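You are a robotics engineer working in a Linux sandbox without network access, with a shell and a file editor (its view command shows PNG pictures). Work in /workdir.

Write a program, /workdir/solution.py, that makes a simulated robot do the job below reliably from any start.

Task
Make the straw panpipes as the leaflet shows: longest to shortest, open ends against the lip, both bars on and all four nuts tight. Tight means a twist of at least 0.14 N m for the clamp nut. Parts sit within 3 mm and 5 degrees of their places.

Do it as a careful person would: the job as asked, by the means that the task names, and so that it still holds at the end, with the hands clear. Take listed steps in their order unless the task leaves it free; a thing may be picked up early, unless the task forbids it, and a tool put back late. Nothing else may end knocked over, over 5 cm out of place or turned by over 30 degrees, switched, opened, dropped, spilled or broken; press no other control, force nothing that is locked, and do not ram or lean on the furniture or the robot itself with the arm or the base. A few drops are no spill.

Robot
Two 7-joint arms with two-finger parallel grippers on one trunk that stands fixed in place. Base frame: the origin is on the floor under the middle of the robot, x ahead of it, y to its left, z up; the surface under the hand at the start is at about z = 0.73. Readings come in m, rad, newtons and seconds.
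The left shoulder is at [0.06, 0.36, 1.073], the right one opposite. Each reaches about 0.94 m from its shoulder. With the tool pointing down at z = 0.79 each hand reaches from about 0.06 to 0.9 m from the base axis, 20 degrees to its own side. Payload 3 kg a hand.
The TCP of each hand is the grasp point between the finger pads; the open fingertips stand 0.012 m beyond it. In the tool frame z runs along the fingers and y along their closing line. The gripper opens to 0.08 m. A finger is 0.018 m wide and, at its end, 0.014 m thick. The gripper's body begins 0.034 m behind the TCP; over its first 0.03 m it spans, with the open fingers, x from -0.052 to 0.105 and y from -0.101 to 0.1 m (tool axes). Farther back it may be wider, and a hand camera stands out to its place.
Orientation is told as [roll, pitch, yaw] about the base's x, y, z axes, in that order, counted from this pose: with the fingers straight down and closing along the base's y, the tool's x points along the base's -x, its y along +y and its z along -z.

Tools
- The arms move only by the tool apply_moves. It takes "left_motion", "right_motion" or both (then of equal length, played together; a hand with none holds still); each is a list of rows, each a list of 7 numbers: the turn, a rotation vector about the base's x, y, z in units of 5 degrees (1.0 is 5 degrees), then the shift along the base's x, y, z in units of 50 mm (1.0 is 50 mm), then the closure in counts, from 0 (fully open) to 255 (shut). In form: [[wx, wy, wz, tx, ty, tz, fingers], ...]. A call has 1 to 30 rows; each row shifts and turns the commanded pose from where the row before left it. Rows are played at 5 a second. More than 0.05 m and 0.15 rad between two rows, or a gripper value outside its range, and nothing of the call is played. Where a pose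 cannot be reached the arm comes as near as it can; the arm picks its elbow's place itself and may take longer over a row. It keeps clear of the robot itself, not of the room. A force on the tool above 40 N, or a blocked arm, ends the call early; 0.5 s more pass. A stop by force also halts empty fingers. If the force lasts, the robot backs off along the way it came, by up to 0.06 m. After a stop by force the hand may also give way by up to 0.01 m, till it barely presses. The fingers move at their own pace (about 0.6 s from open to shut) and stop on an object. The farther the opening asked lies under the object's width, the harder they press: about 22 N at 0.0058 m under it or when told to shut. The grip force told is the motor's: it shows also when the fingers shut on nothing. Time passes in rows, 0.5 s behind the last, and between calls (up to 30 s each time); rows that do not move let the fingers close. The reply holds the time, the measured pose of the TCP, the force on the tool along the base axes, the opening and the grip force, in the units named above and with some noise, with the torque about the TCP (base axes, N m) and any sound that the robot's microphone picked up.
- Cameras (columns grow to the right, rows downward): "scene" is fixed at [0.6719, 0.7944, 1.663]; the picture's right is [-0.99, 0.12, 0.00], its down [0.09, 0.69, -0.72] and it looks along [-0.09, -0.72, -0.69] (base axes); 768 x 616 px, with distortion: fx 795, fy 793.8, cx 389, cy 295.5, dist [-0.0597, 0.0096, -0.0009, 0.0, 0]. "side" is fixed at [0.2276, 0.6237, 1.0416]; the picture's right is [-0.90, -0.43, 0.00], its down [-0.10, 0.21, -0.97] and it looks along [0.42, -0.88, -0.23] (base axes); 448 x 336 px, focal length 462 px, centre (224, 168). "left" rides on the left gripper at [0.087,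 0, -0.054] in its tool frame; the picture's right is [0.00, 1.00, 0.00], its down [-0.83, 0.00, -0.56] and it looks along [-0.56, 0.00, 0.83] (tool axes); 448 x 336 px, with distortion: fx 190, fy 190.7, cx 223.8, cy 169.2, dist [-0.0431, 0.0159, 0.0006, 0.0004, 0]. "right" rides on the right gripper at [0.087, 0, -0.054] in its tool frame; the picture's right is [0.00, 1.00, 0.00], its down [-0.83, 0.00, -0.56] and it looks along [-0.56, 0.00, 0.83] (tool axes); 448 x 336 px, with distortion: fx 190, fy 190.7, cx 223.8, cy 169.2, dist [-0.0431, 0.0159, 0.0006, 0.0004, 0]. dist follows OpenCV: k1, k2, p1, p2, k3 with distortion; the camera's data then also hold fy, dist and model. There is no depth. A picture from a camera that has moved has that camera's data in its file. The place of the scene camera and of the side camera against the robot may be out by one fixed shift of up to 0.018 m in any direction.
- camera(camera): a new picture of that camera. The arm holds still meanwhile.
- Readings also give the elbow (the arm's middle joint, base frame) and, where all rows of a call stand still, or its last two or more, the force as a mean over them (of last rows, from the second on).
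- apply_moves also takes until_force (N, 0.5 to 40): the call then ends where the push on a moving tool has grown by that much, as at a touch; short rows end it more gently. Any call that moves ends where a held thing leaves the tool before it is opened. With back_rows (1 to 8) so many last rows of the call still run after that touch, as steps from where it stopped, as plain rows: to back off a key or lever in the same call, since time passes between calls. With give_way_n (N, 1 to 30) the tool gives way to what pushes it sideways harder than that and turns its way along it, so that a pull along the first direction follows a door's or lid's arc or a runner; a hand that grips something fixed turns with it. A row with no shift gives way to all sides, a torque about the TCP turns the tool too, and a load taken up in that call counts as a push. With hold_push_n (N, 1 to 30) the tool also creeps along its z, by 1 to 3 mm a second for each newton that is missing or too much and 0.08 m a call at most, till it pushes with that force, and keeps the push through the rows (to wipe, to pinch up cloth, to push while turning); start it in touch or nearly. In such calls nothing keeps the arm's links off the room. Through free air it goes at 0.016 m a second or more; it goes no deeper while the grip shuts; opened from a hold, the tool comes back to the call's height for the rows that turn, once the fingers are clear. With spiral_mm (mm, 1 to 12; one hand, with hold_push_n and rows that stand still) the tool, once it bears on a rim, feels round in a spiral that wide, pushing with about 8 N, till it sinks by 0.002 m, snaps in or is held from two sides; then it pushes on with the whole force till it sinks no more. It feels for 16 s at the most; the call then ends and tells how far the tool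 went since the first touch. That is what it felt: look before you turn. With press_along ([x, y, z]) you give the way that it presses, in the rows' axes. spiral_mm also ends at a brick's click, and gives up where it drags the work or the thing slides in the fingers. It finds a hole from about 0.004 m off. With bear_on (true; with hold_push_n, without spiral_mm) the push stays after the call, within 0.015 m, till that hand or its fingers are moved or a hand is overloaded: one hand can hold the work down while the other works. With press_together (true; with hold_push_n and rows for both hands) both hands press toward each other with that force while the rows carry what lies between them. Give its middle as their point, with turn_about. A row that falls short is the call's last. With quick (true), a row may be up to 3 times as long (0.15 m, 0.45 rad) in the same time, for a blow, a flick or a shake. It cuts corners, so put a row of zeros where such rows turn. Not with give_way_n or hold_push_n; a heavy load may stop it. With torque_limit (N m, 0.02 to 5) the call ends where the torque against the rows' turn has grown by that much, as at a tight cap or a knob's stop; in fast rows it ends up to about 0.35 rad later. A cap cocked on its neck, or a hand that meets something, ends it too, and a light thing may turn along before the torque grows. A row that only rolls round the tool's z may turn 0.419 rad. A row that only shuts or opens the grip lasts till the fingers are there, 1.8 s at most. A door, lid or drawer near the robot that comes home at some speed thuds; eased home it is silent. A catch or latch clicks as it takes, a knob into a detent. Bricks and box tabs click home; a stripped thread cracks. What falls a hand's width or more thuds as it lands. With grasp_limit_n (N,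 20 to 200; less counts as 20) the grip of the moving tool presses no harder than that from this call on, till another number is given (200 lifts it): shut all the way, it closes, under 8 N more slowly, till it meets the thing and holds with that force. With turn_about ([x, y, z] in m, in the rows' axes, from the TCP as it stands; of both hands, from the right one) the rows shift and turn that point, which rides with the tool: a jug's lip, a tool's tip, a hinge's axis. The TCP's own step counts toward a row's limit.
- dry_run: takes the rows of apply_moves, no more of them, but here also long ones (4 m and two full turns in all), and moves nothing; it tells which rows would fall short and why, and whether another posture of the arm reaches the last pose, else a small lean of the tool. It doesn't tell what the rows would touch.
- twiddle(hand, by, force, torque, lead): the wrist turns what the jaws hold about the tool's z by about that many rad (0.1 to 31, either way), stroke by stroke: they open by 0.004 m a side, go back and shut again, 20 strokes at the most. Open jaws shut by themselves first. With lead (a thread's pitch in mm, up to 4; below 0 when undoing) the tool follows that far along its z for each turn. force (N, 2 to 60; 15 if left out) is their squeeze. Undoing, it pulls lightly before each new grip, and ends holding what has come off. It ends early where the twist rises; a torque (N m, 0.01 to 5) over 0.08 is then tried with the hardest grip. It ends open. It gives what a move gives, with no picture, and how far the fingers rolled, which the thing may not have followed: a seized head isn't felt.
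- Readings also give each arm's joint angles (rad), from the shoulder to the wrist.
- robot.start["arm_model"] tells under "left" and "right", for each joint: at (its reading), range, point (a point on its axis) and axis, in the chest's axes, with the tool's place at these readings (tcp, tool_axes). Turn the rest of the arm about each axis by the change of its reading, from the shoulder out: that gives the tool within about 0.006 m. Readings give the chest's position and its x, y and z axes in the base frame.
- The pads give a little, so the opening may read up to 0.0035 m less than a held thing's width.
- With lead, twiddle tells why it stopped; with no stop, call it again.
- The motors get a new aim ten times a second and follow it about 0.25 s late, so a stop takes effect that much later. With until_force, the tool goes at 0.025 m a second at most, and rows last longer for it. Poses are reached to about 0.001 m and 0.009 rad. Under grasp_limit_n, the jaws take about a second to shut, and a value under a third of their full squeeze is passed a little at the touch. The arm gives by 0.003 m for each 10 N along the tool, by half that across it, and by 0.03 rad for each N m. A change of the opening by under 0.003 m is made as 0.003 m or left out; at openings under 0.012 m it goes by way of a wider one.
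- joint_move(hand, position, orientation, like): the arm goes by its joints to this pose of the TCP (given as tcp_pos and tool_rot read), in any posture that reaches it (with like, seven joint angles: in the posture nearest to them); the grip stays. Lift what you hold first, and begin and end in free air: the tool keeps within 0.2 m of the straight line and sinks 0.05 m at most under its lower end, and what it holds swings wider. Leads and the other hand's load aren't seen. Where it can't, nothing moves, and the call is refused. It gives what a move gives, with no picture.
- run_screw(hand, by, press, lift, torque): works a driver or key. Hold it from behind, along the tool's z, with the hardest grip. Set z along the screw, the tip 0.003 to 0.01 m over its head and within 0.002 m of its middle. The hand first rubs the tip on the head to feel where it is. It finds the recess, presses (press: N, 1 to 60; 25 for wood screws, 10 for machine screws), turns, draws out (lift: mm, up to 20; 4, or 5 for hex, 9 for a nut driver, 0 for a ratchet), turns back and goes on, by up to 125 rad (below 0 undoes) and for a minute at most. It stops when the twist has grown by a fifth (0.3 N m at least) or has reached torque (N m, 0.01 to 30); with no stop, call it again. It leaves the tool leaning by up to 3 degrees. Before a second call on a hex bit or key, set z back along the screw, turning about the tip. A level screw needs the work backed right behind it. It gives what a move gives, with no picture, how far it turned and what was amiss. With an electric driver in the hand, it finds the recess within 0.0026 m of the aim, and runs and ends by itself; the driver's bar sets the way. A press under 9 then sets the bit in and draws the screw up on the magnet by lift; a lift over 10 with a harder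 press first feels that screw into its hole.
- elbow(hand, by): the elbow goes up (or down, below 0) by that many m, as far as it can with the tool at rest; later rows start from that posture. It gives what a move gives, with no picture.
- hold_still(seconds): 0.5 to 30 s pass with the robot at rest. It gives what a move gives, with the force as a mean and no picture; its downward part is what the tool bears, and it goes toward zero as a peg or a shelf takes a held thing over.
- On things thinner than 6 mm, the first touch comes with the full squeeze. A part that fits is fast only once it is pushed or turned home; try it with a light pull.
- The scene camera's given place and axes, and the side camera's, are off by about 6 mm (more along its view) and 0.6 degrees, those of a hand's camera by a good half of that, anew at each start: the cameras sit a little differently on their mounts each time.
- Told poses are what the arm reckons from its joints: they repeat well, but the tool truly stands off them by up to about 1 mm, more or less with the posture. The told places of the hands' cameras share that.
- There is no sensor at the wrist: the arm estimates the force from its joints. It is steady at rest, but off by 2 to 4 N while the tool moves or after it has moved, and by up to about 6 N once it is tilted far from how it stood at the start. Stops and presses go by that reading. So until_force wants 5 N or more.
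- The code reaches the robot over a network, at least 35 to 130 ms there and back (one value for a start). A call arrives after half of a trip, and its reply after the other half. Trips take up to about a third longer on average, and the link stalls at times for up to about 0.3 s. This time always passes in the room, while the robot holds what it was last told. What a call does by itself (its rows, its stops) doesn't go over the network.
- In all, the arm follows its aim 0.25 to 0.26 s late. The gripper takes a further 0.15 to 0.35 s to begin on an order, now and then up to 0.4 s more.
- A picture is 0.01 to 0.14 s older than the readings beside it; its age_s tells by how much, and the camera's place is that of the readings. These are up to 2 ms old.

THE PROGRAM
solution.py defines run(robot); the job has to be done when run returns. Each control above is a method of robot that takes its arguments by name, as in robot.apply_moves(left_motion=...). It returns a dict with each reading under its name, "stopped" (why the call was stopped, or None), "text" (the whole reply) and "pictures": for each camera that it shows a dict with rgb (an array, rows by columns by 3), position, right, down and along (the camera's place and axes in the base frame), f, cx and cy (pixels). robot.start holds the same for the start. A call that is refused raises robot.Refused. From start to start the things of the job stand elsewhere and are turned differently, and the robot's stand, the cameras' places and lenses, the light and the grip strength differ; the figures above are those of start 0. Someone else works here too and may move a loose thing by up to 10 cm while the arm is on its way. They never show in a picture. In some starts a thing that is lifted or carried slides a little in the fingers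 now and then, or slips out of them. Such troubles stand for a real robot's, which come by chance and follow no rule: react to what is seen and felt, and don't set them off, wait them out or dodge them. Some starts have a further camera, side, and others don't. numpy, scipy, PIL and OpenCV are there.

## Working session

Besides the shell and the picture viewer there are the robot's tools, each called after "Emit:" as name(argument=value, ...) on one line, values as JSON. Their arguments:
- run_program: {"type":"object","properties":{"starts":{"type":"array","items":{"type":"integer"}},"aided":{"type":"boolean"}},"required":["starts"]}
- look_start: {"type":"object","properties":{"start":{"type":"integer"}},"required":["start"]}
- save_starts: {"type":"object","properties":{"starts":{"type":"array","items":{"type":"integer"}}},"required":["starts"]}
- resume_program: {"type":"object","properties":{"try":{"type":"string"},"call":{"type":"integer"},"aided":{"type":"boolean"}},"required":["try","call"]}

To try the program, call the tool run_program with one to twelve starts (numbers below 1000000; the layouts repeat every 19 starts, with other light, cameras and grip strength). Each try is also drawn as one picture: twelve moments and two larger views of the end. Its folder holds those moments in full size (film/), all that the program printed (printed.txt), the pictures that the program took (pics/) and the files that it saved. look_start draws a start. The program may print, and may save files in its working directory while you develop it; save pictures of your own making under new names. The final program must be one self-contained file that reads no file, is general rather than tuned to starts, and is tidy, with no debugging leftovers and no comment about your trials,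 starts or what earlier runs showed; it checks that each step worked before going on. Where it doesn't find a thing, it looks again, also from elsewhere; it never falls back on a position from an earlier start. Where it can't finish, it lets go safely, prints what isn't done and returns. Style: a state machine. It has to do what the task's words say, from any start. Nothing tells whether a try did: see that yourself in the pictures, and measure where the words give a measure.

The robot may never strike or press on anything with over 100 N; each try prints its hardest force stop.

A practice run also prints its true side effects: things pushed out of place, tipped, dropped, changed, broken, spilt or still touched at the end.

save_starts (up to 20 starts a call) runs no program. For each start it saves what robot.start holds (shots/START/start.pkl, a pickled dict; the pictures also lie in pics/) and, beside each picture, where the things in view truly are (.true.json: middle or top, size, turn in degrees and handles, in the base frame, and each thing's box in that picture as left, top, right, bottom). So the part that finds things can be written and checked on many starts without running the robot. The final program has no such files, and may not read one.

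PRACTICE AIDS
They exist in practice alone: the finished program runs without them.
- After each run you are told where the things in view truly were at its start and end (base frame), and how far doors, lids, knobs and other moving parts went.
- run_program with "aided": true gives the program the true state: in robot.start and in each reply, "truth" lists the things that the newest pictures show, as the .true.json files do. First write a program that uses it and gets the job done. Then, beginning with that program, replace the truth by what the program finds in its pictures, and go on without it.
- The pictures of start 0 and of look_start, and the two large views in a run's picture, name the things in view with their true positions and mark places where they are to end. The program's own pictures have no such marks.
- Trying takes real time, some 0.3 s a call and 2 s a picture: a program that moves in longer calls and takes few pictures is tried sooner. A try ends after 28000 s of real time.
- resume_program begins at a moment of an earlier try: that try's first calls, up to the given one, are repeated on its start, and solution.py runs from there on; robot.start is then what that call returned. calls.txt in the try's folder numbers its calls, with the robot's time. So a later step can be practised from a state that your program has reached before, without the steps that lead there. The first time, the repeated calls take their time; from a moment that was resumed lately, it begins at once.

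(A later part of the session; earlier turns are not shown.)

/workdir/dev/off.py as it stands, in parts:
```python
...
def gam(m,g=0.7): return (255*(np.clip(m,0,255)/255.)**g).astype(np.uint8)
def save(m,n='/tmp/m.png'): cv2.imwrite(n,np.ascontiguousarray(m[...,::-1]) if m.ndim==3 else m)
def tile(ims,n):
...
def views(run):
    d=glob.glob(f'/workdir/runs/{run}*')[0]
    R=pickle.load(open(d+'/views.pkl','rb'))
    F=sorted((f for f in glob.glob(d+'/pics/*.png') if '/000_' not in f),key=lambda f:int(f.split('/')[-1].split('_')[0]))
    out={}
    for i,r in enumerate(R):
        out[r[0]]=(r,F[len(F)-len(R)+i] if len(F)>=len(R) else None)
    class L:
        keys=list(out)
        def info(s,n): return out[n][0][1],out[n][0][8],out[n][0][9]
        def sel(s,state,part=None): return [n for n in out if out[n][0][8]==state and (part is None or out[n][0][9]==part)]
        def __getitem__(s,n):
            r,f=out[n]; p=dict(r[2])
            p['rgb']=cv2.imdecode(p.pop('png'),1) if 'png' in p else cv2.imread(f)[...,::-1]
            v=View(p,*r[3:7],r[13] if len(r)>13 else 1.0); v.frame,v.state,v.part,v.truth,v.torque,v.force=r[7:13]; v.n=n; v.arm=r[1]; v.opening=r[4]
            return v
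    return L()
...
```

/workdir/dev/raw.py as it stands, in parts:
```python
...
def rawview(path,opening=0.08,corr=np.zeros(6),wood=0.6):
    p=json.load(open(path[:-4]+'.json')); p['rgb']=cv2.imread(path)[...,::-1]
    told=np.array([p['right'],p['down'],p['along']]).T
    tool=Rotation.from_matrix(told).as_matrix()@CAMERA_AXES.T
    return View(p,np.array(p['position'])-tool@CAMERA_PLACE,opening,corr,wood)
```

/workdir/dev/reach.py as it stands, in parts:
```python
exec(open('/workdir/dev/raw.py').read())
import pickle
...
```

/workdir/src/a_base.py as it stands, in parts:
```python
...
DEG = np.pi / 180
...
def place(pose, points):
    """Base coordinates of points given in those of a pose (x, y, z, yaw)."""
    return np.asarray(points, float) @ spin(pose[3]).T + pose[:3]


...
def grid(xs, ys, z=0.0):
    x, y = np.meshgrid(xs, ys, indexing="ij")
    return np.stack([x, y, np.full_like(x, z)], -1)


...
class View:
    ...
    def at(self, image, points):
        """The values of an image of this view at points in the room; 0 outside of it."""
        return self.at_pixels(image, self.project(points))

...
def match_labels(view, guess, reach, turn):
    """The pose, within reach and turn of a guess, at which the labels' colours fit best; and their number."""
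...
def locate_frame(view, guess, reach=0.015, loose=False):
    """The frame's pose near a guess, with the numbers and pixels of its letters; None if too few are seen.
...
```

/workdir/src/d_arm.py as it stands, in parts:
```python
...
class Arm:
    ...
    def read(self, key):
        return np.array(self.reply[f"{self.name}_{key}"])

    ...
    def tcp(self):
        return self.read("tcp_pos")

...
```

Emit:
run_program(starts=[112,113,114,115,116,117,118,119,120,121,122,123])

```text
start 112: the program ran to its end; ended at 1330 s after 1043 calls; force stops 0; side effects: none; picture: runs/050_start112/film.png
truly, at the start (base frame, m): panpipe frame middle [0.724, -0.22, 0.752], turned -90.0 degrees; long straw pipe middle [0.656, -0.477, 0.75], turned -90.0 degrees; long straw pipe middle [0.643, 0.121, 0.75], turned -90.0 degrees; long straw pipe middle [0.633, -0.603, 0.75], turned -90.0 degrees; long straw pipe middle [0.628, 0.205, 0.75], turned -90.0 degrees; long straw pipe middle [0.619, 0.037, 0.75], turned -90.0 degrees; long straw pipe middle [0.612, -0.519, 0.749], turned -90.0 degrees; long straw pipe middle [0.604, -0.005, 0.75], turned -90.0 degrees; short straw pipe middle [0.6, 0.163, 0.75], turned -90.0 degrees; short straw pipe middle [0.595, -0.561, 0.75], turned -90.0 degrees; short straw pipe middle [0.589, 0.079, 0.75], turned -90.0 degrees; short straw pipe middle [0.587, -0.435, 0.75], turned -90.0 degrees; clamp bar middle [0.533, -0.22, 0.748], turned -90.0 degrees; clamp bar middle [0.577, -0.22, 0.748], turned -90.0 degrees; clamp nut middle [0.764, 0.015, 0.743], turned 116.0 degrees; clamp nut middle [0.811, -0.452, 0.743], turned 151.0 degrees
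truly, at the end (base frame, m): panpipe frame middle [0.688, -0.221, 0.752], turned -93.0 degrees; long straw pipe middle [0.728, -0.104, 0.748], turned -93.0 degrees; long straw pipe middle [0.715, -0.127, 0.748], turned -93.0 degrees; long straw pipe middle [0.704, -0.15, 0.748], turned -93.0 degrees; long straw pipe middle [0.697, -0.173, 0.748], turned -93.0 degrees; long straw pipe middle [0.687, -0.197, 0.748], turned -93.0 degrees; long straw pipe middle [0.677, -0.22, 0.748], turned -93.0 degrees; long straw pipe middle [0.669, -0.244, 0.748], turned -93.0 degrees; short straw pipe middle [0.664, -0.268, 0.748], turned -93.0 degrees; short straw pipe middle [0.657, -0.292, 0.748], turned -93.0 degrees; short straw pipe middle [0.65, -0.315, 0.748], turned -93.0 degrees; short straw pipe middle [0.647, -0.339, 0.748], turned -93.0 degrees; clamp bar middle [0.626, -0.217, 0.759], turned -93.0 degrees; clamp bar middle [0.721, -0.222, 0.759], turned -112.0 degrees; clamp nut middle [0.635, -0.07, 0.771], turned 56.0 degrees; clamp nut middle [0.663, -0.368, 0.771], turned 135.0 degrees
The rear left nut is tight: 0.33 N m.
The front left nut is tight: 0.35 N m.
The rear right nut is tight: 0.23 N m.
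The front right nut is tight: 0.35 N m.
The panpipes are finished.

start 113: the program ran to its end; ended at 1613 s after 1104 calls; force stops 0; side effects: none; picture: runs/050_start113/film.png
truly, at the start (base frame, m): panpipe frame middle [0.773, -0.12, 0.752], turned -90.0 degrees; long straw pipe middle [0.706, -0.377, 0.75], turned -90.0 degrees; long straw pipe middle [0.694, 0.221, 0.75], turned -90.0 degrees; long straw pipe middle [0.683, -0.503, 0.75], turned -90.0 degrees; long straw pipe middle [0.678, 0.305, 0.75], turned -90.0 degrees; long straw pipe middle [0.669, 0.137, 0.75], turned -90.0 degrees; long straw pipe middle [0.662, -0.419, 0.749], turned -90.0 degrees; long straw pipe middle [0.654, 0.095, 0.75], turned -90.0 degrees; short straw pipe middle [0.651, 0.263, 0.75], turned -90.0 degrees; short straw pipe middle [0.645, -0.461, 0.75], turned -90.0 degrees; short straw pipe middle [0.64, 0.179, 0.75], turned -90.0 degrees; short straw pipe middle [0.637, -0.335, 0.75], turned -90.0 degrees; clamp bar middle [0.586, -0.117, 0.748], turned -92.0 degrees; clamp bar middle [0.63, -0.118, 0.748], turned -92.0 degrees; clamp nut middle [0.817, 0.107, 0.743], turned 41.0 degrees; clamp nut middle [0.834, -0.33, 0.743], turned -147.0 degrees
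truly, at the end (base frame, m): panpipe frame middle [0.739, -0.121, 0.752], turned -95.0 degrees; long straw pipe middle [0.783, -0.005, 0.748], turned -95.0 degrees; long straw pipe middle [0.769, -0.028, 0.748], turned -95.0 degrees; long straw pipe middle [0.756, -0.051, 0.748], turned -95.0 degrees; long straw pipe middle [0.75, -0.074, 0.748], turned -95.0 degrees; long straw pipe middle [0.739, -0.097, 0.748], turned -95.0 degrees; long straw pipe middle [0.729, -0.121, 0.748], turned -95.0 degrees; long straw pipe middle [0.719, -0.144, 0.748], turned -95.0 degrees; short straw pipe middle [0.714, -0.167, 0.748], turned -95.0 degrees; short straw pipe middle [0.705, -0.191, 0.748], turned -95.0 degrees; short straw pipe middle [0.698, -0.214, 0.748], turned -95.0 degrees; short straw pipe middle [0.694, -0.238, 0.748], turned -95.0 degrees; clamp bar middle [0.678, -0.116, 0.759], turned -95.0 degrees; clamp bar middle [0.772, -0.124, 0.759], turned -114.0 degrees; clamp nut middle [0.835, 0.019, 0.771], turned -26.0 degrees; clamp nut middle [0.664, -0.263, 0.771], turned -162.0 degrees
The rear left nut is tight: 0.40 N m.
The front left nut is tight: 0.43 N m.
The rear right nut is tight: 0.45 N m.
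The front right nut is tight: 0.26 N m.
The panpipes are finished.

start 114: the program ran to its end; ended at 1430 s after 1122 calls; force stops 0; side effects: none; picture: runs/050_start114/film.png
truly, at the start (base frame, m): panpipe frame middle [0.723, -0.22, 0.752], turned -90.0 degrees; long straw pipe middle [0.652, -0.479, 0.75], turned -89.0 degrees; long straw pipe middle [0.644, 0.121, 0.75], turned -90.0 degrees; long straw pipe middle [0.631, -0.605, 0.75], turned -89.0 degrees; long straw pipe middle [0.628, 0.205, 0.75], turned -90.0 degrees; long straw pipe middle [0.619, 0.037, 0.75], turned -90.0 degrees; long straw pipe middle [0.608, -0.521, 0.749], turned -89.0 degrees; long straw pipe middle [0.604, -0.005, 0.75], turned -90.0 degrees; short straw pipe middle [0.601, 0.163, 0.75], turned -90.0 degrees; short straw pipe middle [0.592, -0.564, 0.75], turned -89.0 degrees; short straw pipe middle [0.59, 0.079, 0.75], turned -90.0 degrees; short straw pipe middle [0.582, -0.438, 0.75], turned -89.0 degrees; clamp bar middle [0.541, -0.22, 0.748], turned -88.0 degrees; clamp bar middle [0.585, -0.219, 0.748], turned -88.0 degrees; clamp nut middle [0.798, 0.025, 0.743], turned -90.0 degrees; clamp nut middle [0.824, -0.501, 0.738], turned -47.0 degrees
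truly, at the end (base frame, m): panpipe frame middle [0.684, -0.219, 0.752], turned -92.0 degrees; long straw pipe middle [0.722, -0.1, 0.748], turned -92.0 degrees; long straw pipe middle [0.709, -0.124, 0.748], turned -92.0 degrees; long straw pipe middle [0.698, -0.148, 0.748], turned -91.0 degrees; long straw pipe middle [0.692, -0.172, 0.748], turned -91.0 degrees; long straw pipe middle [0.683, -0.195, 0.748], turned -92.0 degrees; long straw pipe middle [0.674, -0.219, 0.748], turned -92.0 degrees; long straw pipe middle [0.666, -0.243, 0.748], turned 88.0 degrees; short straw pipe middle [0.662, -0.267, 0.748], turned -91.0 degrees; short straw pipe middle [0.655, -0.29, 0.748], turned -92.0 degrees; short straw pipe middle [0.65, -0.315, 0.748], turned -92.0 degrees; short straw pipe middle [0.647, -0.339, 0.748], turned -92.0 degrees; clamp bar middle [0.623, -0.218, 0.759], turned -92.0 degrees; clamp bar middle [0.717, -0.22, 0.759], turned -110.0 degrees; clamp nut middle [0.627, -0.069, 0.771], turned -145.0 degrees; clamp nut middle [0.618, -0.365, 0.771], turned -18.0 degrees
The rear left nut is tight: 0.36 N m.
The front left nut is tight: 0.42 N m.
The rear right nut is tight: 0.41 N m.
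The front right nut is tight: 0.41 N m.
The panpipes are finished.

start 115: the program ran to its end; ended at 1388 s after 1078 calls; force stops 0; side effects: none; picture: runs/050_start115/film.png
truly, at the start (base frame, m): panpipe frame middle [0.723, -0.22, 0.752], turned -90.0 degrees; long straw pipe middle [0.653, -0.494, 0.75], turned -86.0 degrees; long straw pipe middle [0.644, 0.121, 0.75], turned -90.0 degrees; long straw pipe middle [0.639, -0.621, 0.75], turned -86.0 degrees; long straw pipe middle [0.628, 0.205, 0.75], turned -90.0 degrees; long straw pipe middle [0.619, 0.037, 0.75], turned -90.0 degrees; long straw pipe middle [0.612, -0.539, 0.749], turned -86.0 degrees; long straw pipe middle [0.604, -0.005, 0.75], turned -90.0 degrees; short straw pipe middle [0.601, 0.163, 0.75], turned -90.0 degrees; short straw pipe middle [0.598, -0.582, 0.75], turned -86.0 degrees; short straw pipe middle [0.59, 0.079, 0.75], turned -90.0 degrees; short straw pipe middle [0.582, -0.457, 0.75], turned -86.0 degrees; clamp bar middle [0.538, -0.218, 0.748], turned -91.0 degrees; clamp bar middle [0.582, -0.219, 0.748], turned -91.0 degrees; clamp nut middle [0.795, 0.045, 0.743], turned -170.0 degrees; clamp nut middle [0.812, -0.451, 0.743], turned -108.0 degrees
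truly, at the end (base frame, m): panpipe frame middle [0.683, -0.219, 0.752], turned -91.0 degrees; long straw pipe middle [0.719, -0.1, 0.748], turned -91.0 degrees; long straw pipe middle [0.707, -0.124, 0.748], turned -91.0 degrees; long straw pipe middle [0.696, -0.147, 0.748], turned -91.0 degrees; long straw pipe middle [0.69, -0.171, 0.748], turned -91.0 degrees; long straw pipe middle [0.68, -0.195, 0.748], turned -91.0 degrees; long straw pipe middle [0.672, -0.219, 0.748], turned -91.0 degrees; long straw pipe middle [0.665, -0.243, 0.748], turned -91.0 degrees; short straw pipe middle [0.662, -0.267, 0.748], turned -91.0 degrees; short straw pipe middle [0.655, -0.29, 0.748], turned -91.0 degrees; short straw pipe middle [0.65, -0.315, 0.748], turned -91.0 degrees; short straw pipe middle [0.647, -0.338, 0.748], turned -91.0 degrees; clamp bar middle [0.622, -0.218, 0.759], turned -91.0 degrees; clamp bar middle [0.716, -0.219, 0.759], turned -109.0 degrees; clamp nut middle [0.768, -0.072, 0.771], turned 143.0 degrees; clamp nut middle [0.619, -0.366, 0.771], turned -133.0 degrees
The rear left nut is tight: 0.34 N m.
The front left nut is tight: 0.32 N m.
The rear right nut is tight: 0.41 N m.
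The front right nut is tight: 0.34 N m.
The panpipes are finished.

start 116: the program ran to its end; ended at 1417 s after 1219 calls; force stops 0; side effects: none; picture: runs/050_start116/film.png
truly, at the start (base frame, m): panpipe frame middle [0.724, -0.22, 0.752], turned -90.0 degrees; long straw pipe middle [0.656, -0.477, 0.75], turned -90.0 degrees; long straw pipe middle [0.643, 0.121, 0.75], turned -90.0 degrees; long straw pipe middle [0.633, -0.603, 0.75], turned -90.0 degrees; long straw pipe middle [0.628, 0.205, 0.75], turned -90.0 degrees; long straw pipe middle [0.619, 0.037, 0.75], turned -90.0 degrees; long straw pipe middle [0.612, -0.519, 0.749], turned -90.0 degrees; long straw pipe middle [0.604, -0.005, 0.75], turned -90.0 degrees; short straw pipe middle [0.6, 0.163, 0.75], turned -90.0 degrees; short straw pipe middle [0.595, -0.561, 0.75], turned -90.0 degrees; short straw pipe middle [0.589, 0.079, 0.75], turned -90.0 degrees; short straw pipe middle [0.587, -0.435, 0.75], turned -90.0 degrees; clamp bar middle [0.533, -0.22, 0.748], turned -90.0 degrees; clamp bar middle [0.577, -0.22, 0.748], turned -90.0 degrees; clamp nut middle [0.743, 0.038, 0.743], turned 83.0 degrees; clamp nut middle [0.711, -0.434, 0.743], turned -85.0 degrees
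truly, at the end (base frame, m): panpipe frame middle [0.688, -0.223, 0.752], turned -95.0 degrees; long straw pipe middle [0.733, -0.107, 0.748], turned -95.0 degrees; long straw pipe middle [0.719, -0.129, 0.748], turned -95.0 degrees; long straw pipe middle [0.706, -0.152, 0.748], turned -95.0 degrees; long straw pipe middle [0.699, -0.176, 0.748], turned -95.0 degrees; long straw pipe middle [0.688, -0.199, 0.748], turned -95.0 degrees; long straw pipe middle [0.678, -0.223, 0.748], turned -95.0 degrees; long straw pipe middle [0.669, -0.245, 0.748], turned -95.0 degrees; short straw pipe middle [0.663, -0.269, 0.748], turned -95.0 degrees; short straw pipe middle [0.655, -0.293, 0.748], turned -95.0 degrees; short straw pipe middle [0.648, -0.316, 0.748], turned -95.0 degrees; short straw pipe middle [0.644, -0.34, 0.748], turned -94.0 degrees; clamp bar middle [0.628, -0.218, 0.759], turned -95.0 degrees; clamp bar middle [0.721, -0.225, 0.759], turned -114.0 degrees; clamp nut middle [0.784, -0.083, 0.771], turned 80.0 degrees; clamp nut middle [0.659, -0.369, 0.771], turned -112.0 degrees
The rear left nut is tight: 0.41 N m.
The front left nut is tight: 0.46 N m.
The rear right nut is tight: 0.35 N m.
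The front right nut is tight: 0.21 N m.
The panpipes are finished.

start 117: the program ran to its end; ended at 1489 s after 1169 calls; force stops 0; side effects: none; picture: runs/050_start117/film.png
truly, at the start (base frame, m): panpipe frame middle [0.724, -0.22, 0.752], turned -90.0 degrees; long straw pipe middle [0.656, -0.477, 0.75], turned -90.0 degrees; long straw pipe middle [0.643, 0.121, 0.75], turned -90.0 degrees; long straw pipe middle [0.633, -0.603, 0.75], turned -90.0 degrees; long straw pipe middle [0.628, 0.205, 0.75], turned -90.0 degrees; long straw pipe middle [0.619, 0.037, 0.75], turned -90.0 degrees; long straw pipe middle [0.612, -0.519, 0.749], turned -90.0 degrees; long straw pipe middle [0.604, -0.005, 0.75], turned -90.0 degrees; short straw pipe middle [0.6, 0.163, 0.75], turned -90.0 degrees; short straw pipe middle [0.595, -0.561, 0.75], turned -90.0 degrees; short straw pipe middle [0.589, 0.079, 0.75], turned -90.0 degrees; short straw pipe middle [0.587, -0.435, 0.75], turned -90.0 degrees; clamp bar middle [0.534, -0.224, 0.748], turned -87.0 degrees; clamp bar middle [0.578, -0.222, 0.748], turned -87.0 degrees; clamp nut middle [0.708, 0.001, 0.743], turned -38.0 degrees; clamp nut middle [0.798, -0.465, 0.743], turned -90.0 degrees
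truly, at the end (base frame, m): panpipe frame middle [0.691, -0.22, 0.752], turned -95.0 degrees; long straw pipe middle [0.736, -0.103, 0.748], turned -95.0 degrees; long straw pipe middle [0.722, -0.126, 0.748], turned -95.0 degrees; long straw pipe middle [0.709, -0.149, 0.748], turned -95.0 degrees; long straw pipe middle [0.703, -0.173, 0.748], turned -95.0 degrees; long straw pipe middle [0.691, -0.196, 0.748], turned -95.0 degrees; long straw pipe middle [0.682, -0.219, 0.748], turned -95.0 degrees; long straw pipe middle [0.672, -0.243, 0.748], turned -95.0 degrees; short straw pipe middle [0.666, -0.266, 0.748], turned -95.0 degrees; short straw pipe middle [0.659, -0.289, 0.748], turned -95.0 degrees; short straw pipe middle [0.652, -0.313, 0.748], turned -95.0 degrees; short straw pipe middle [0.647, -0.337, 0.748], turned -95.0 degrees; clamp bar middle [0.63, -0.215, 0.759], turned -95.0 degrees; clamp bar middle [0.724, -0.224, 0.759], turned -114.0 degrees; clamp nut middle [0.787, -0.08, 0.771], turned -33.0 degrees; clamp nut middle [0.663, -0.366, 0.771], turned -114.0 degrees
The rear left nut is tight: 0.36 N m.
The front left nut is tight: 0.42 N m.
The rear right nut is tight: 0.32 N m.
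The front right nut is tight: 0.33 N m.
The panpipes are finished.

start 118: the program ran to its end; ended at 1407 s after 1137 calls; force stops 0; side effects: none; picture: runs/050_start118/film.png
truly, at the start (base frame, m): panpipe frame middle [0.723, -0.22, 0.752], turned -90.0 degrees; long straw pipe middle [0.66, -0.49, 0.75], turned -95.0 degrees; long straw pipe middle [0.644, 0.121, 0.75], turned -90.0 degrees; long straw pipe middle [0.627, -0.614, 0.75], turned -95.0 degrees; long straw pipe middle [0.628, 0.205, 0.75], turned -90.0 degrees; long straw pipe middle [0.619, 0.037, 0.75], turned -90.0 degrees; long straw pipe middle [0.613, -0.528, 0.749], turned -95.0 degrees; long straw pipe middle [0.604, -0.005, 0.75], turned -90.0 degrees; short straw pipe middle [0.601, 0.163, 0.75], turned -90.0 degrees; short straw pipe middle [0.592, -0.568, 0.75], turned -95.0 degrees; short straw pipe middle [0.59, 0.079, 0.75], turned -90.0 degrees; short straw pipe middle [0.596, -0.442, 0.75], turned -95.0 degrees; clamp bar middle [0.53, -0.228, 0.748], turned -86.0 degrees; clamp bar middle [0.574, -0.225, 0.748], turned -86.0 degrees; clamp nut middle [0.758, 0.044, 0.743], turned 16.0 degrees; clamp nut middle [0.803, -0.49, 0.743], turned -95.0 degrees
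truly, at the end (base frame, m): panpipe frame middle [0.689, -0.22, 0.752], turned -95.0 degrees; long straw pipe middle [0.734, -0.103, 0.748], turned -95.0 degrees; long straw pipe middle [0.719, -0.127, 0.748], turned -95.0 degrees; long straw pipe middle [0.707, -0.15, 0.748], turned -95.0 degrees; long straw pipe middle [0.701, -0.173, 0.748], turned -95.0 degrees; long straw pipe middle [0.69, -0.196, 0.748], turned -95.0 degrees; long straw pipe middle [0.679, -0.22, 0.748], turned -95.0 degrees; long straw pipe middle [0.67, -0.242, 0.748], turned -95.0 degrees; short straw pipe middle [0.664, -0.266, 0.748], turned -95.0 degrees; short straw pipe middle [0.656, -0.29, 0.748], turned -95.0 degrees; short straw pipe middle [0.649, -0.313, 0.748], turned -96.0 degrees; short straw pipe middle [0.644, -0.337, 0.748], turned -95.0 degrees; clamp bar middle [0.628, -0.214, 0.759], turned -95.0 degrees; clamp bar middle [0.722, -0.222, 0.759], turned -114.0 degrees; clamp nut middle [0.785, -0.08, 0.771], turned -40.0 degrees; clamp nut middle [0.66, -0.366, 0.771], turned -120.0 degrees
The rear left nut is tight: 0.48 N m.
The front left nut is tight: 0.40 N m.
The rear right nut is tight: 0.22 N m.
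The front right nut is tight: 0.32 N m.
The panpipes are finished.

start 119: the program ran to its end; ended at 1383 s after 1075 calls; force stops 0; side effects: none; picture: runs/050_start119/film.png
truly, at the start (base frame, m): panpipe frame middle [0.725, -0.209, 0.752], turned -90.0 degrees; long straw pipe middle [0.656, -0.491, 0.75], turned -94.0 degrees; long straw pipe middle [0.643, 0.121, 0.75], turned -90.0 degrees; long straw pipe middle [0.626, -0.615, 0.75], turned -94.0 degrees; long straw pipe middle [0.628, 0.205, 0.75], turned -90.0 degrees; long straw pipe middle [0.619, 0.037, 0.75], turned -90.0 degrees; long straw pipe middle [0.61, -0.53, 0.749], turned -94.0 degrees; long straw pipe middle [0.604, -0.005, 0.75], turned -90.0 degrees; short straw pipe middle [0.6, 0.163, 0.75], turned -90.0 degrees; short straw pipe middle [0.59, -0.571, 0.75], turned -94.0 degrees; short straw pipe middle [0.589, 0.079, 0.75], turned -90.0 degrees; short straw pipe middle [0.59, -0.445, 0.75], turned -94.0 degrees; clamp bar middle [0.529, -0.214, 0.748], turned -94.0 degrees; clamp bar middle [0.573, -0.217, 0.748], turned -94.0 degrees; clamp nut middle [0.74, 0.043, 0.743], turned 112.0 degrees; clamp nut middle [0.799, -0.488, 0.743], turned -94.0 degrees
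truly, at the end (base frame, m): panpipe frame middle [0.686, -0.206, 0.752], turned -92.0 degrees; long straw pipe middle [0.724, -0.087, 0.748], turned -92.0 degrees; long straw pipe middle [0.711, -0.11, 0.748], turned -91.0 degrees; long straw pipe middle [0.701, -0.134, 0.748], turned -91.0 degrees; long straw pipe middle [0.695, -0.158, 0.748], turned -92.0 degrees; long straw pipe middle [0.685, -0.182, 0.748], turned -91.0 degrees; long straw pipe middle [0.677, -0.206, 0.748], turned -91.0 degrees; long straw pipe middle [0.669, -0.23, 0.748], turned -91.0 degrees; short straw pipe middle [0.665, -0.254, 0.748], turned -92.0 degrees; short straw pipe middle [0.658, -0.277, 0.748], turned -92.0 degrees; short straw pipe middle [0.652, -0.301, 0.748], turned -92.0 degrees; short straw pipe middle [0.649, -0.325, 0.748], turned -91.0 degrees; clamp bar middle [0.626, -0.205, 0.759], turned -92.0 degrees; clamp bar middle [0.719, -0.207, 0.759], turned -110.0 degrees; clamp nut middle [0.773, -0.06, 0.771], turned 117.0 degrees; clamp nut middle [0.621, -0.352, 0.771], turned -112.0 degrees
The rear left nut is tight: 0.35 N m.
The front left nut is tight: 0.38 N m.
The rear right nut is tight: 0.35 N m.
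The front right nut is tight: 0.32 N m.
The panpipes are finished.

start 120: the program ran to its end; ended at 1382 s after 1115 calls; force stops 0; side effects: none; picture: runs/050_start120/film.png
truly, at the start (base frame, m): panpipe frame middle [0.724, -0.22, 0.752], turned -90.0 degrees; long straw pipe middle [0.656, -0.477, 0.75], turned -90.0 degrees; long straw pipe middle [0.643, 0.121, 0.75], turned -90.0 degrees; long straw pipe middle [0.633, -0.603, 0.75], turned -90.0 degrees; long straw pipe middle [0.628, 0.205, 0.75], turned -90.0 degrees; long straw pipe middle [0.619, 0.037, 0.75], turned -90.0 degrees; long straw pipe middle [0.612, -0.519, 0.749], turned -90.0 degrees; long straw pipe middle [0.604, -0.005, 0.75], turned -90.0 degrees; short straw pipe middle [0.6, 0.163, 0.75], turned -90.0 degrees; short straw pipe middle [0.595, -0.561, 0.75], turned -90.0 degrees; short straw pipe middle [0.589, 0.079, 0.75], turned -90.0 degrees; short straw pipe middle [0.587, -0.435, 0.75], turned -90.0 degrees; clamp bar middle [0.538, -0.219, 0.748], turned -90.0 degrees; clamp bar middle [0.582, -0.218, 0.748], turned -90.0 degrees; clamp nut middle [0.714, 0.001, 0.743], turned -51.0 degrees; clamp nut middle [0.798, -0.465, 0.743], turned -90.0 degrees
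truly, at the end (base frame, m): panpipe frame middle [0.683, -0.221, 0.752], turned -91.0 degrees; long straw pipe middle [0.719, -0.102, 0.748], turned -92.0 degrees; long straw pipe middle [0.708, -0.126, 0.748], turned -91.0 degrees; long straw pipe middle [0.697, -0.149, 0.748], turned -91.0 degrees; long straw pipe middle [0.691, -0.174, 0.748], turned -91.0 degrees; long straw pipe middle [0.681, -0.198, 0.748], turned -91.0 degrees; long straw pipe middle [0.672, -0.221, 0.748], turned -91.0 degrees; long straw pipe middle [0.664, -0.245, 0.748], turned -92.0 degrees; short straw pipe middle [0.66, -0.269, 0.748], turned -91.0 degrees; short straw pipe middle [0.653, -0.293, 0.748], turned 89.0 degrees; short straw pipe middle [0.648, -0.316, 0.748], turned -91.0 degrees; short straw pipe middle [0.645, -0.34, 0.748], turned -92.0 degrees; clamp bar middle [0.621, -0.22, 0.759], turned -91.0 degrees; clamp bar middle [0.715, -0.222, 0.759], turned -110.0 degrees; clamp nut middle [0.769, -0.075, 0.771], turned -46.0 degrees; clamp nut middle [0.618, -0.368, 0.771], turned -108.0 degrees
The rear left nut is tight: 0.16 N m.
The front left nut is tight: 0.33 N m.
The rear right nut is tight: 0.29 N m.
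The front right nut is tight: 0.23 N m.
The panpipes are finished.

start 121: the program ran to its end; ended at 1285 s after 1001 calls; force stops 0; side effects: none; picture: runs/050_start121/film.png
truly, at the start (base frame, m): panpipe frame middle [0.724, -0.32, 0.752], turned -90.0 degrees; long straw pipe middle [0.653, -0.583, 0.75], turned -89.0 degrees; long straw pipe middle [0.643, 0.021, 0.75], turned -90.0 degrees; long straw pipe middle [0.632, -0.709, 0.75], turned -89.0 degrees; long straw pipe middle [0.628, 0.105, 0.75], turned -90.0 degrees; long straw pipe middle [0.619, -0.063, 0.75], turned -90.0 degrees; long straw pipe middle [0.61, -0.625, 0.749], turned -89.0 degrees; long straw pipe middle [0.604, -0.105, 0.75], turned -90.0 degrees; short straw pipe middle [0.6, 0.063, 0.75], turned -90.0 degrees; short straw pipe middle [0.593, -0.668, 0.75], turned -89.0 degrees; short straw pipe middle [0.59, -0.021, 0.75], turned -90.0 degrees; short straw pipe middle [0.584, -0.542, 0.75], turned -89.0 degrees; clamp bar middle [0.543, -0.319, 0.748], turned -90.0 degrees; clamp bar middle [0.587, -0.319, 0.748], turned -90.0 degrees; clamp nut middle [0.809, -0.064, 0.743], turned 77.0 degrees; clamp nut middle [0.806, -0.537, 0.743], turned 40.0 degrees
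truly, at the end (base frame, m): panpipe frame middle [0.691, -0.323, 0.752], turned -94.0 degrees; long straw pipe middle [0.733, -0.205, 0.748], turned -94.0 degrees; long straw pipe middle [0.719, -0.228, 0.748], turned -94.0 degrees; long straw pipe middle [0.707, -0.252, 0.748], turned -94.0 degrees; long straw pipe middle [0.7, -0.275, 0.748], turned -94.0 degrees; long straw pipe middle [0.69, -0.298, 0.748], turned -94.0 degrees; long straw pipe middle [0.68, -0.321, 0.748], turned -94.0 degrees; long straw pipe middle [0.672, -0.346, 0.748], turned -94.0 degrees; short straw pipe middle [0.667, -0.369, 0.748], turned -93.0 degrees; short straw pipe middle [0.659, -0.393, 0.748], turned -93.0 degrees; short straw pipe middle [0.653, -0.416, 0.748], turned -94.0 degrees; short straw pipe middle [0.649, -0.44, 0.748], turned -94.0 degrees; clamp bar middle [0.63, -0.32, 0.759], turned -93.0 degrees; clamp bar middle [0.724, -0.325, 0.759], turned -112.0 degrees; clamp nut middle [0.639, -0.171, 0.771], turned 61.0 degrees; clamp nut middle [0.62, -0.466, 0.771], turned -2.0 degrees
The rear left nut is tight: 0.36 N m.
The front left nut is tight: 0.38 N m.
The rear right nut is tight: 0.35 N m.
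The front right nut is tight: 0.33 N m.
The panpipes are finished.

start 122: the program ran to its end; ended at 1295 s after 988 calls; force stops 0; side effects: none; picture: runs/050_start122/film.png
truly, at the start (base frame, m): panpipe frame middle [0.722, -0.233, 0.752], turned -90.0 degrees; long straw pipe middle [0.653, -0.481, 0.75], turned -87.0 degrees; long straw pipe middle [0.643, 0.121, 0.75], turned -90.0 degrees; long straw pipe middle [0.637, -0.608, 0.75], turned -87.0 degrees; long straw pipe middle [0.628, 0.205, 0.75], turned -90.0 degrees; long straw pipe middle [0.619, 0.037, 0.75], turned -90.0 degrees; long straw pipe middle [0.611, -0.526, 0.749], turned -87.0 degrees; long straw pipe middle [0.604, -0.005, 0.75], turned -90.0 degrees; short straw pipe middle [0.6, 0.163, 0.75], turned -90.0 degrees; short straw pipe middle [0.596, -0.569, 0.75], turned -87.0 degrees; short straw pipe middle [0.589, 0.079, 0.75], turned -90.0 degrees; short straw pipe middle [0.582, -0.443, 0.75], turned -87.0 degrees; clamp bar middle [0.525, -0.217, 0.748], turned -87.0 degrees; clamp bar middle [0.569, -0.215, 0.748], turned -87.0 degrees; clamp nut middle [0.727, 0.004, 0.743], turned -87.0 degrees; clamp nut middle [0.737, -0.436, 0.743], turned -95.0 degrees
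truly, at the end (base frame, m): panpipe frame middle [0.689, -0.237, 0.752], turned -95.0 degrees; long straw pipe middle [0.733, -0.121, 0.748], turned -95.0 degrees; long straw pipe middle [0.72, -0.143, 0.748], turned -94.0 degrees; long straw pipe middle [0.707, -0.166, 0.748], turned -95.0 degrees; long straw pipe middle [0.7, -0.19, 0.748], turned -95.0 degrees; long straw pipe middle [0.689, -0.213, 0.748], turned -95.0 degrees; long straw pipe middle [0.679, -0.236, 0.748], turned -95.0 degrees; long straw pipe middle [0.67, -0.259, 0.748], turned -95.0 degrees; short straw pipe middle [0.664, -0.283, 0.748], turned -95.0 degrees; short straw pipe middle [0.656, -0.306, 0.748], turned -95.0 degrees; short straw pipe middle [0.649, -0.33, 0.748], turned -95.0 degrees; short straw pipe middle [0.645, -0.354, 0.748], turned -95.0 degrees; clamp bar middle [0.628, -0.232, 0.759], turned -95.0 degrees; clamp bar middle [0.722, -0.24, 0.759], turned -113.0 degrees; clamp nut middle [0.784, -0.096, 0.771], turned -85.0 degrees; clamp nut middle [0.615, -0.379, 0.771], turned -120.0 degrees
The rear left nut is tight: 0.35 N m.
The front left nut is tight: 0.37 N m.
The rear right nut is tight: 0.51 N m.
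The front right nut is tight: 0.41 N m.
The panpipes are finished.

start 123: the program ran to its end; ended at 1382 s after 1049 calls; force stops 0; side effects: none; picture: runs/050_start123/film.png
truly, at the start (base frame, m): panpipe frame middle [0.724, -0.22, 0.752], turned -90.0 degrees; long straw pipe middle [0.656, -0.477, 0.75], turned -90.0 degrees; long straw pipe middle [0.643, 0.121, 0.75], turned -90.0 degrees; long straw pipe middle [0.633, -0.603, 0.75], turned -90.0 degrees; long straw pipe middle [0.628, 0.205, 0.75], turned -90.0 degrees; long straw pipe middle [0.619, 0.037, 0.75], turned -90.0 degrees; long straw pipe middle [0.612, -0.519, 0.749], turned -90.0 degrees; long straw pipe middle [0.604, -0.005, 0.75], turned -90.0 degrees; short straw pipe middle [0.6, 0.163, 0.75], turned -90.0 degrees; short straw pipe middle [0.595, -0.561, 0.75], turned -90.0 degrees; short straw pipe middle [0.589, 0.079, 0.75], turned -90.0 degrees; short straw pipe middle [0.587, -0.435, 0.75], turned -90.0 degrees; clamp bar middle [0.526, -0.224, 0.748], turned -89.0 degrees; clamp bar middle [0.57, -0.223, 0.748], turned -89.0 degrees; clamp nut middle [0.786, 0.041, 0.743], turned 144.0 degrees; clamp nut middle [0.727, -0.433, 0.743], turned 117.0 degrees
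truly, at the end (base frame, m): panpipe frame middle [0.686, -0.22, 0.752], turned -94.0 degrees; long straw pipe middle [0.73, -0.103, 0.748], turned -94.0 degrees; long straw pipe middle [0.716, -0.126, 0.748], turned -94.0 degrees; long straw pipe middle [0.704, -0.149, 0.748], turned -94.0 degrees; long straw pipe middle [0.696, -0.173, 0.748], turned -94.0 degrees; long straw pipe middle [0.687, -0.196, 0.748], turned -94.0 degrees; long straw pipe middle [0.677, -0.22, 0.748], turned -94.0 degrees; long straw pipe middle [0.668, -0.243, 0.748], turned -94.0 degrees; short straw pipe middle [0.662, -0.267, 0.748], turned -94.0 degrees; short straw pipe middle [0.655, -0.29, 0.748], turned -94.0 degrees; short straw pipe middle [0.648, -0.314, 0.748], turned -94.0 degrees; short straw pipe middle [0.644, -0.337, 0.748], turned -94.0 degrees; clamp bar middle [0.625, -0.215, 0.759], turned -94.0 degrees; clamp bar middle [0.72, -0.222, 0.759], turned -113.0 degrees; clamp nut middle [0.78, -0.078, 0.771], turned 89.0 degrees; clamp nut middle [0.659, -0.366, 0.771], turned 89.0 degrees
The rear left nut is tight: 0.39 N m.
The front left nut is tight: 0.46 N m.
The rear right nut is tight: 0.26 N m.
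The front right nut is tight: 0.37 N m.
The panpipes are finished.
```

```bash
cd /workdir; cmp solution.py dev/final_v2.py && echo same; ls runs/050_start120; ls runs/050_start120/film; cat dev/raw.py; for r in runs/050*; do echo $r: $(grep -v 'is tight\|are finished' $r/printed.txt | head -5); done; head -5 runs/050_start120/calls.txt; tail -5 runs/050_start120/calls.txt
```

```text
same
calls.txt
film
film.png
pics
printed.txt
solution.py
00_0s.png
01_50s.png
02_90s.png
03_148s.png
04_231s.png
05_320s.png
06_494s.png
07_643s.png
08_794s.png
09_982s.png
10_1149s.png
11_1382s.png
import json,glob,cv2,numpy as np
exec(''.join(open(f).read() for f in sorted(glob.glob('/workdir/src/*.py'))))
np.set_printoptions(precision=4,suppress=True,linewidth=200)
def rawview(path,opening=0.08,corr=np.zeros(6),wood=0.6):
    p=json.load(open(path[:-4]+'.json')); p['rgb']=cv2.imread(path)[...,::-1]
    told=np.array([p['right'],p['down'],p['along']]).T
    tool=Rotation.from_matrix(told).as_matrix()@CAMERA_AXES.T
    return View(p,np.array(p['position'])-tool@CAMERA_PLACE,opening,corr,wood)
runs/050_start112:
runs/050_start113:
runs/050_start114:
runs/050_start115:
runs/050_start116:
runs/050_start117:
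runs/050_start118:
runs/050_start119:
runs/050_start120:
runs/050_start121:
runs/050_start122:
runs/050_start123:
1 2.5 s apply_moves
2 3.9 s apply_moves
3 4.0 s camera
4 6.4 s apply_moves
5 6.5 s camera
1111 1376.2 s apply_moves
1112 1377.5 s apply_moves
1113 1378.9 s apply_moves
1114 1379.0 s camera
1115 1381.9 s apply_moves
```

View /workdir/runs/050_start120/film.png

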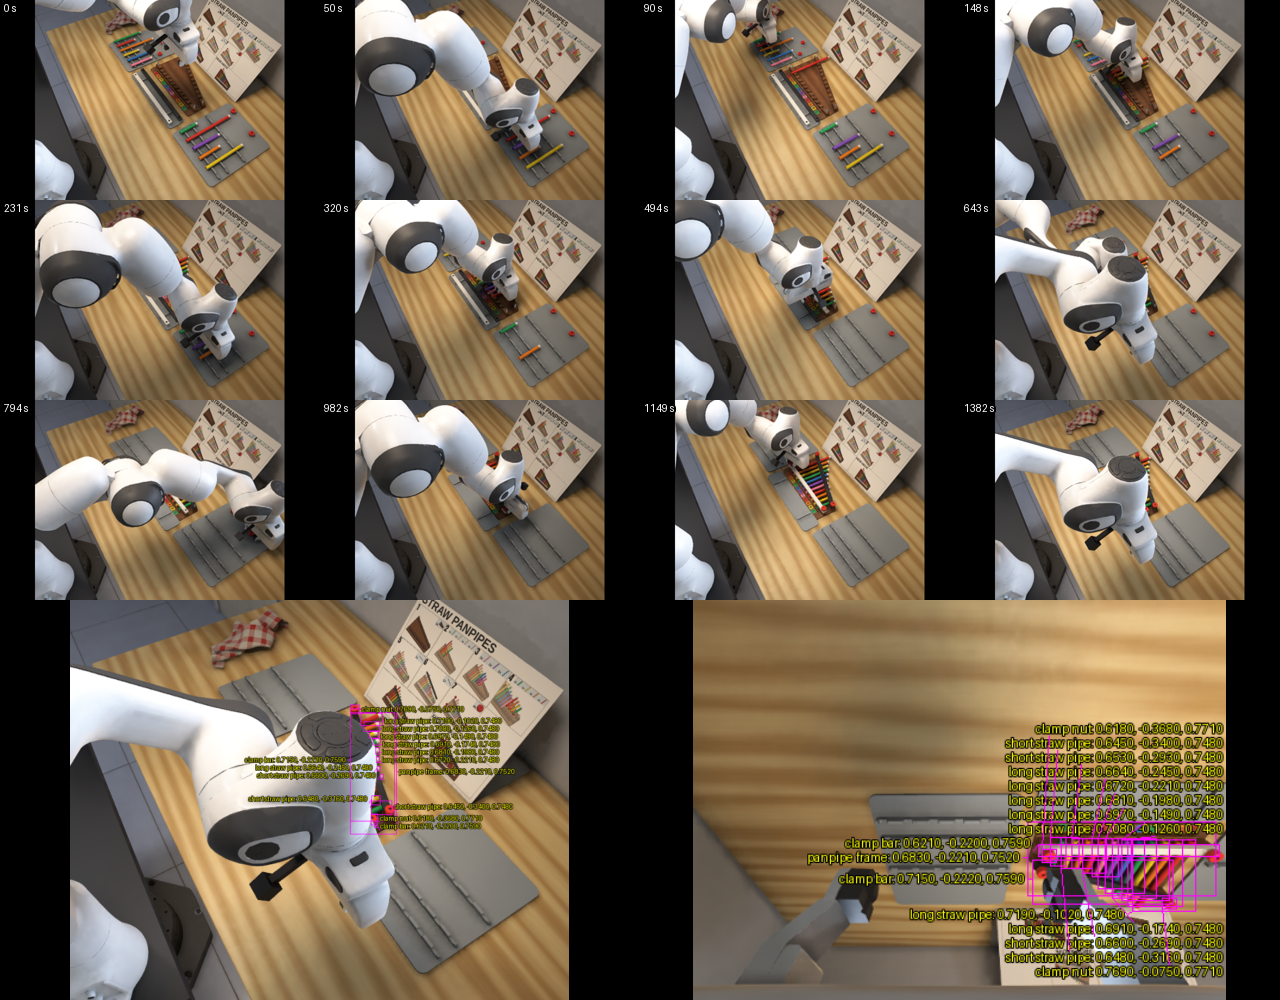

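```bash
cd /workdir; cat dev/chk.py; echo ------; cat dev/tw.py; echo ------; cat dev/exp_tight.py; echo -----; cat dev/ang.py
```

```text
"""chk.py RUN: straw gaps (mm) from the truth of aided runs"""
exec(open('/workdir/dev/off.py').read())
import re
def gaps(tr,yaw):
    f=[t for t in tr if 'frame' in t['name']][0]; out=[None]*11
    pose=np.r_[f['centre'],yaw]
    for t in tr:
        if 'straw' in t['name']:
            n=int(np.argmin(np.abs(np.array(STRAW_LENGTHS)-t['size'][2]))); p=local(pose,t['centre'])
            if abs(p[1]-SLOT_Y[n])<0.006 and abs(p[0])<0.1: out[n]=round(1000*(p[0]+0.0909-STRAW_LENGTHS[n]/2-LIP_X),1)
    return out
if __name__=='__main__' and len(sys.argv)>1:
  for d in sorted(glob.glob(f'/workdir/runs/{sys.argv[1]}*')):
    V=pickle.load(open(d+'/views.pkl','rb')); r=[v for v in V if v[8]=='inspect'][-1]
    M=pickle.load(open(d+'/moves.pkl','rb')); tr=[m for m in M if m[8]][-1][8]
    S=pickle.load(open(d+'/snaps.pkl','rb')); fr=pickle.loads(S[max(S)])[1]['frame']
    print(d.split('/')[-1].ljust(13),' '.join('  -- ' if g is None else '%5.1f'%g for g in gaps(tr,fr[3])),[t['centre'][2] for t in tr if 'clamp' in t['name']])
------
import sys
runs=sys.argv[1:]; sys.argv=sys.argv[:1]
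exec(open('/workdir/dev/off.py').read())
for run in runs:
    print('==',run); d=glob.glob(f'/workdir/runs/{run}*')[0]
    V=pickle.load(open(d+'/views.pkl','rb')); S=pickle.load(open(d+'/snaps.pkl','rb')); K=sorted(S); M=moves(run)
    for i,k in enumerate(K):
        name,j=pickle.loads(S[k])[:2]
        if name!='tighten_nut': continue
        e=K[i+1]; s='%d stud %d: '%(k,j['part']); last=None
        for c,st,n,p,o,r,stp,rows,tr in M:
            if k<c<=e:
                if o==0 and abs(rows[2])>0.1: s+='%d '%round(100*r['torque'][2])
                if o!=0 and last==0: s+='| '
                last=o
        f2=pickle.loads(S[K[i+2]])[1]['frame'] if i+2<len(K) else None
        print(s[-170:] if len(s)<170 else s[:14]+'..'+s[-150:],'yaw %.1f'%((f2[3]-j['frame'][3])/DEG))
------

def _angles(s,stud):
    tr=DEV['truth']; p=place(s.frame,STUDS[stud]); n=[t for t in tr if 'nut' in t['name'] and np.linalg.norm(np.array(t['centre'][:2])-p[:2])<0.02]
    f=[t for t in tr if 'frame' in t['name']]
    return (n[0]['yaw']-f[0]['yaw'] if n and f else 0),(f[0]['yaw'] if f else 0)
def inspect(s):
    s.use_for(s.over_frame()); s.look_at_frame()
    for stud in STUDLIST:
        s.part=stud; a0=None
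        for press in PRESSES:
            rest,_,_=s.go_round_nut(stud); arm=s.arm; heading=arm.heading(rest); out=''; done=False
            for stroke in range(3):
                arm.go(np.r_[rest[:4],heading+0.75],step=0.005); F0=arm.read('contact_force')[2]
                s.grip_nut(); arm.push(raised(arm.pose,-press),step=0.002); arm.look(); a,f0=_angles(s,stud); a0=a if a0 is None else a0; last=a; still=0
                out+=' | Fz %.0f g %.0f:'%(arm.read('contact_force')[2]-F0,arm.read('gripper_force'))
                while arm.pose[4]>heading-0.7 and not done:
                    t=arm.twist(-0.07); arm.look(); a,f=_angles(s,stud); still=still+1 if abs(wrap((a-last)*DEG))<1.2*DEG else 0; last=a
                    out+=' %d:%d%s'%((a0-a+20)%360-20,100*t,'*%d'%(f0-f) if f!=f0 else ''); done=f0-f>=2 or still>7
                out+=' Fz %.0f'%(arm.read('contact_force')[2]-F0)
                arm.grip(0.028)
                if done: break
            builtins.print(stud,press,out[-260:]); s.look_at_frame()
        if s.frame_has_strayed(): s.square_frame(); s.look_at_frame()
Job.inspect=inspect
STUDLIST=[0,2]; PRESSES=[0.0025,0.005,0.008,0.011]
-----
import sys
runs=sys.argv[1:]; sys.argv=sys.argv[:1]
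exec(open('/workdir/dev/off.py').read())
for run in runs:
    d=glob.glob(f'/workdir/runs/{run}*')[0]
    V=pickle.load(open(d+'/views.pkl','rb'))
    for stud in range(4):
        R=[v for v in V if v[8]=='tighten_nut' and v[9]==stud and v[4]<0.025 and v[10]]
        rows=[]
        for v in R:
            p=place(v[7],STUDS[stud]); n=[t for t in v[10] if 'nut' in t['name'] and np.linalg.norm(np.array(t['centre'][:2])-p[:2])<0.015]
            f=[t for t in v[10] if 'frame' in t['name']]
            if n and f:
                key=[k for k in n[0] if 'turn' in k or 'yaw' in k][0]
                rows.append((n[0][key],f[0][key],v[11][2],v[12][2]))
        if not rows: continue
        r=np.array(rows,float); a=np.unwrap((r[:,0]-r[:,1])*DEG)/DEG; a=a[-1]-a
        idle=np.median(r[a<-35,2]) if (a<-35).any() else 0
        print(run[4:],stud,'idle %.2f Fz %.1f'%(idle,np.median(r[:,3])),' '.join('%d:%d%s'%(x,100*(t-idle),'*%d'%(f-r[0,1]) if abs(f-r[0,1])>0.7 else '') for x,t,f in zip(a,r[:,2],r[:,1]) if x>-36))
```

```bash
cd /workdir; cat > dev/ends.py <<'E'
import sys
exec(open('/workdir/dev/raw.py').read())
def gam(m,g=0.7): return (255*(np.clip(m,0,255)/255.)**g).astype(np.uint8)
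ims=[]
for d in sorted(glob.glob(f'/workdir/runs/{sys.argv[1]}*')):
    F=sorted(glob.glob(d+'/pics/*.png'),key=lambda f:int(f.split('/')[-1].split('_')[0]))
    v=rawview(F[-1])
    guess=np.array([v.tcp[0]-0.11,v.tcp[1],0.736,0])
    pose,c=match_labels(v,guess,0.06,10*DEG)
    f=locate_frame(v,pose,loose=True); pose=f[0] if f else pose
    g=place(pose,grid(np.arange(-0.015,0.245,0.0008),np.arange(0.17,-0.17,-0.0008),0.018))[::-1]
    m=np.ascontiguousarray(gam(v.at(v.rgb,g))); cv2.putText(m,d.split('_')[-1],(250,60),0,0.7,(0,0,255),2); ims.append(m)
while len(ims)%3: ims.append(ims[0]*0)
cv2.imwrite('/tmp/m.png',np.vstack([np.hstack(ims[i:i+3]) for i in range(0,len(ims),3)])[...,::-1])
E
python3 dev/ends.py 050
```

```text
(no output)
```

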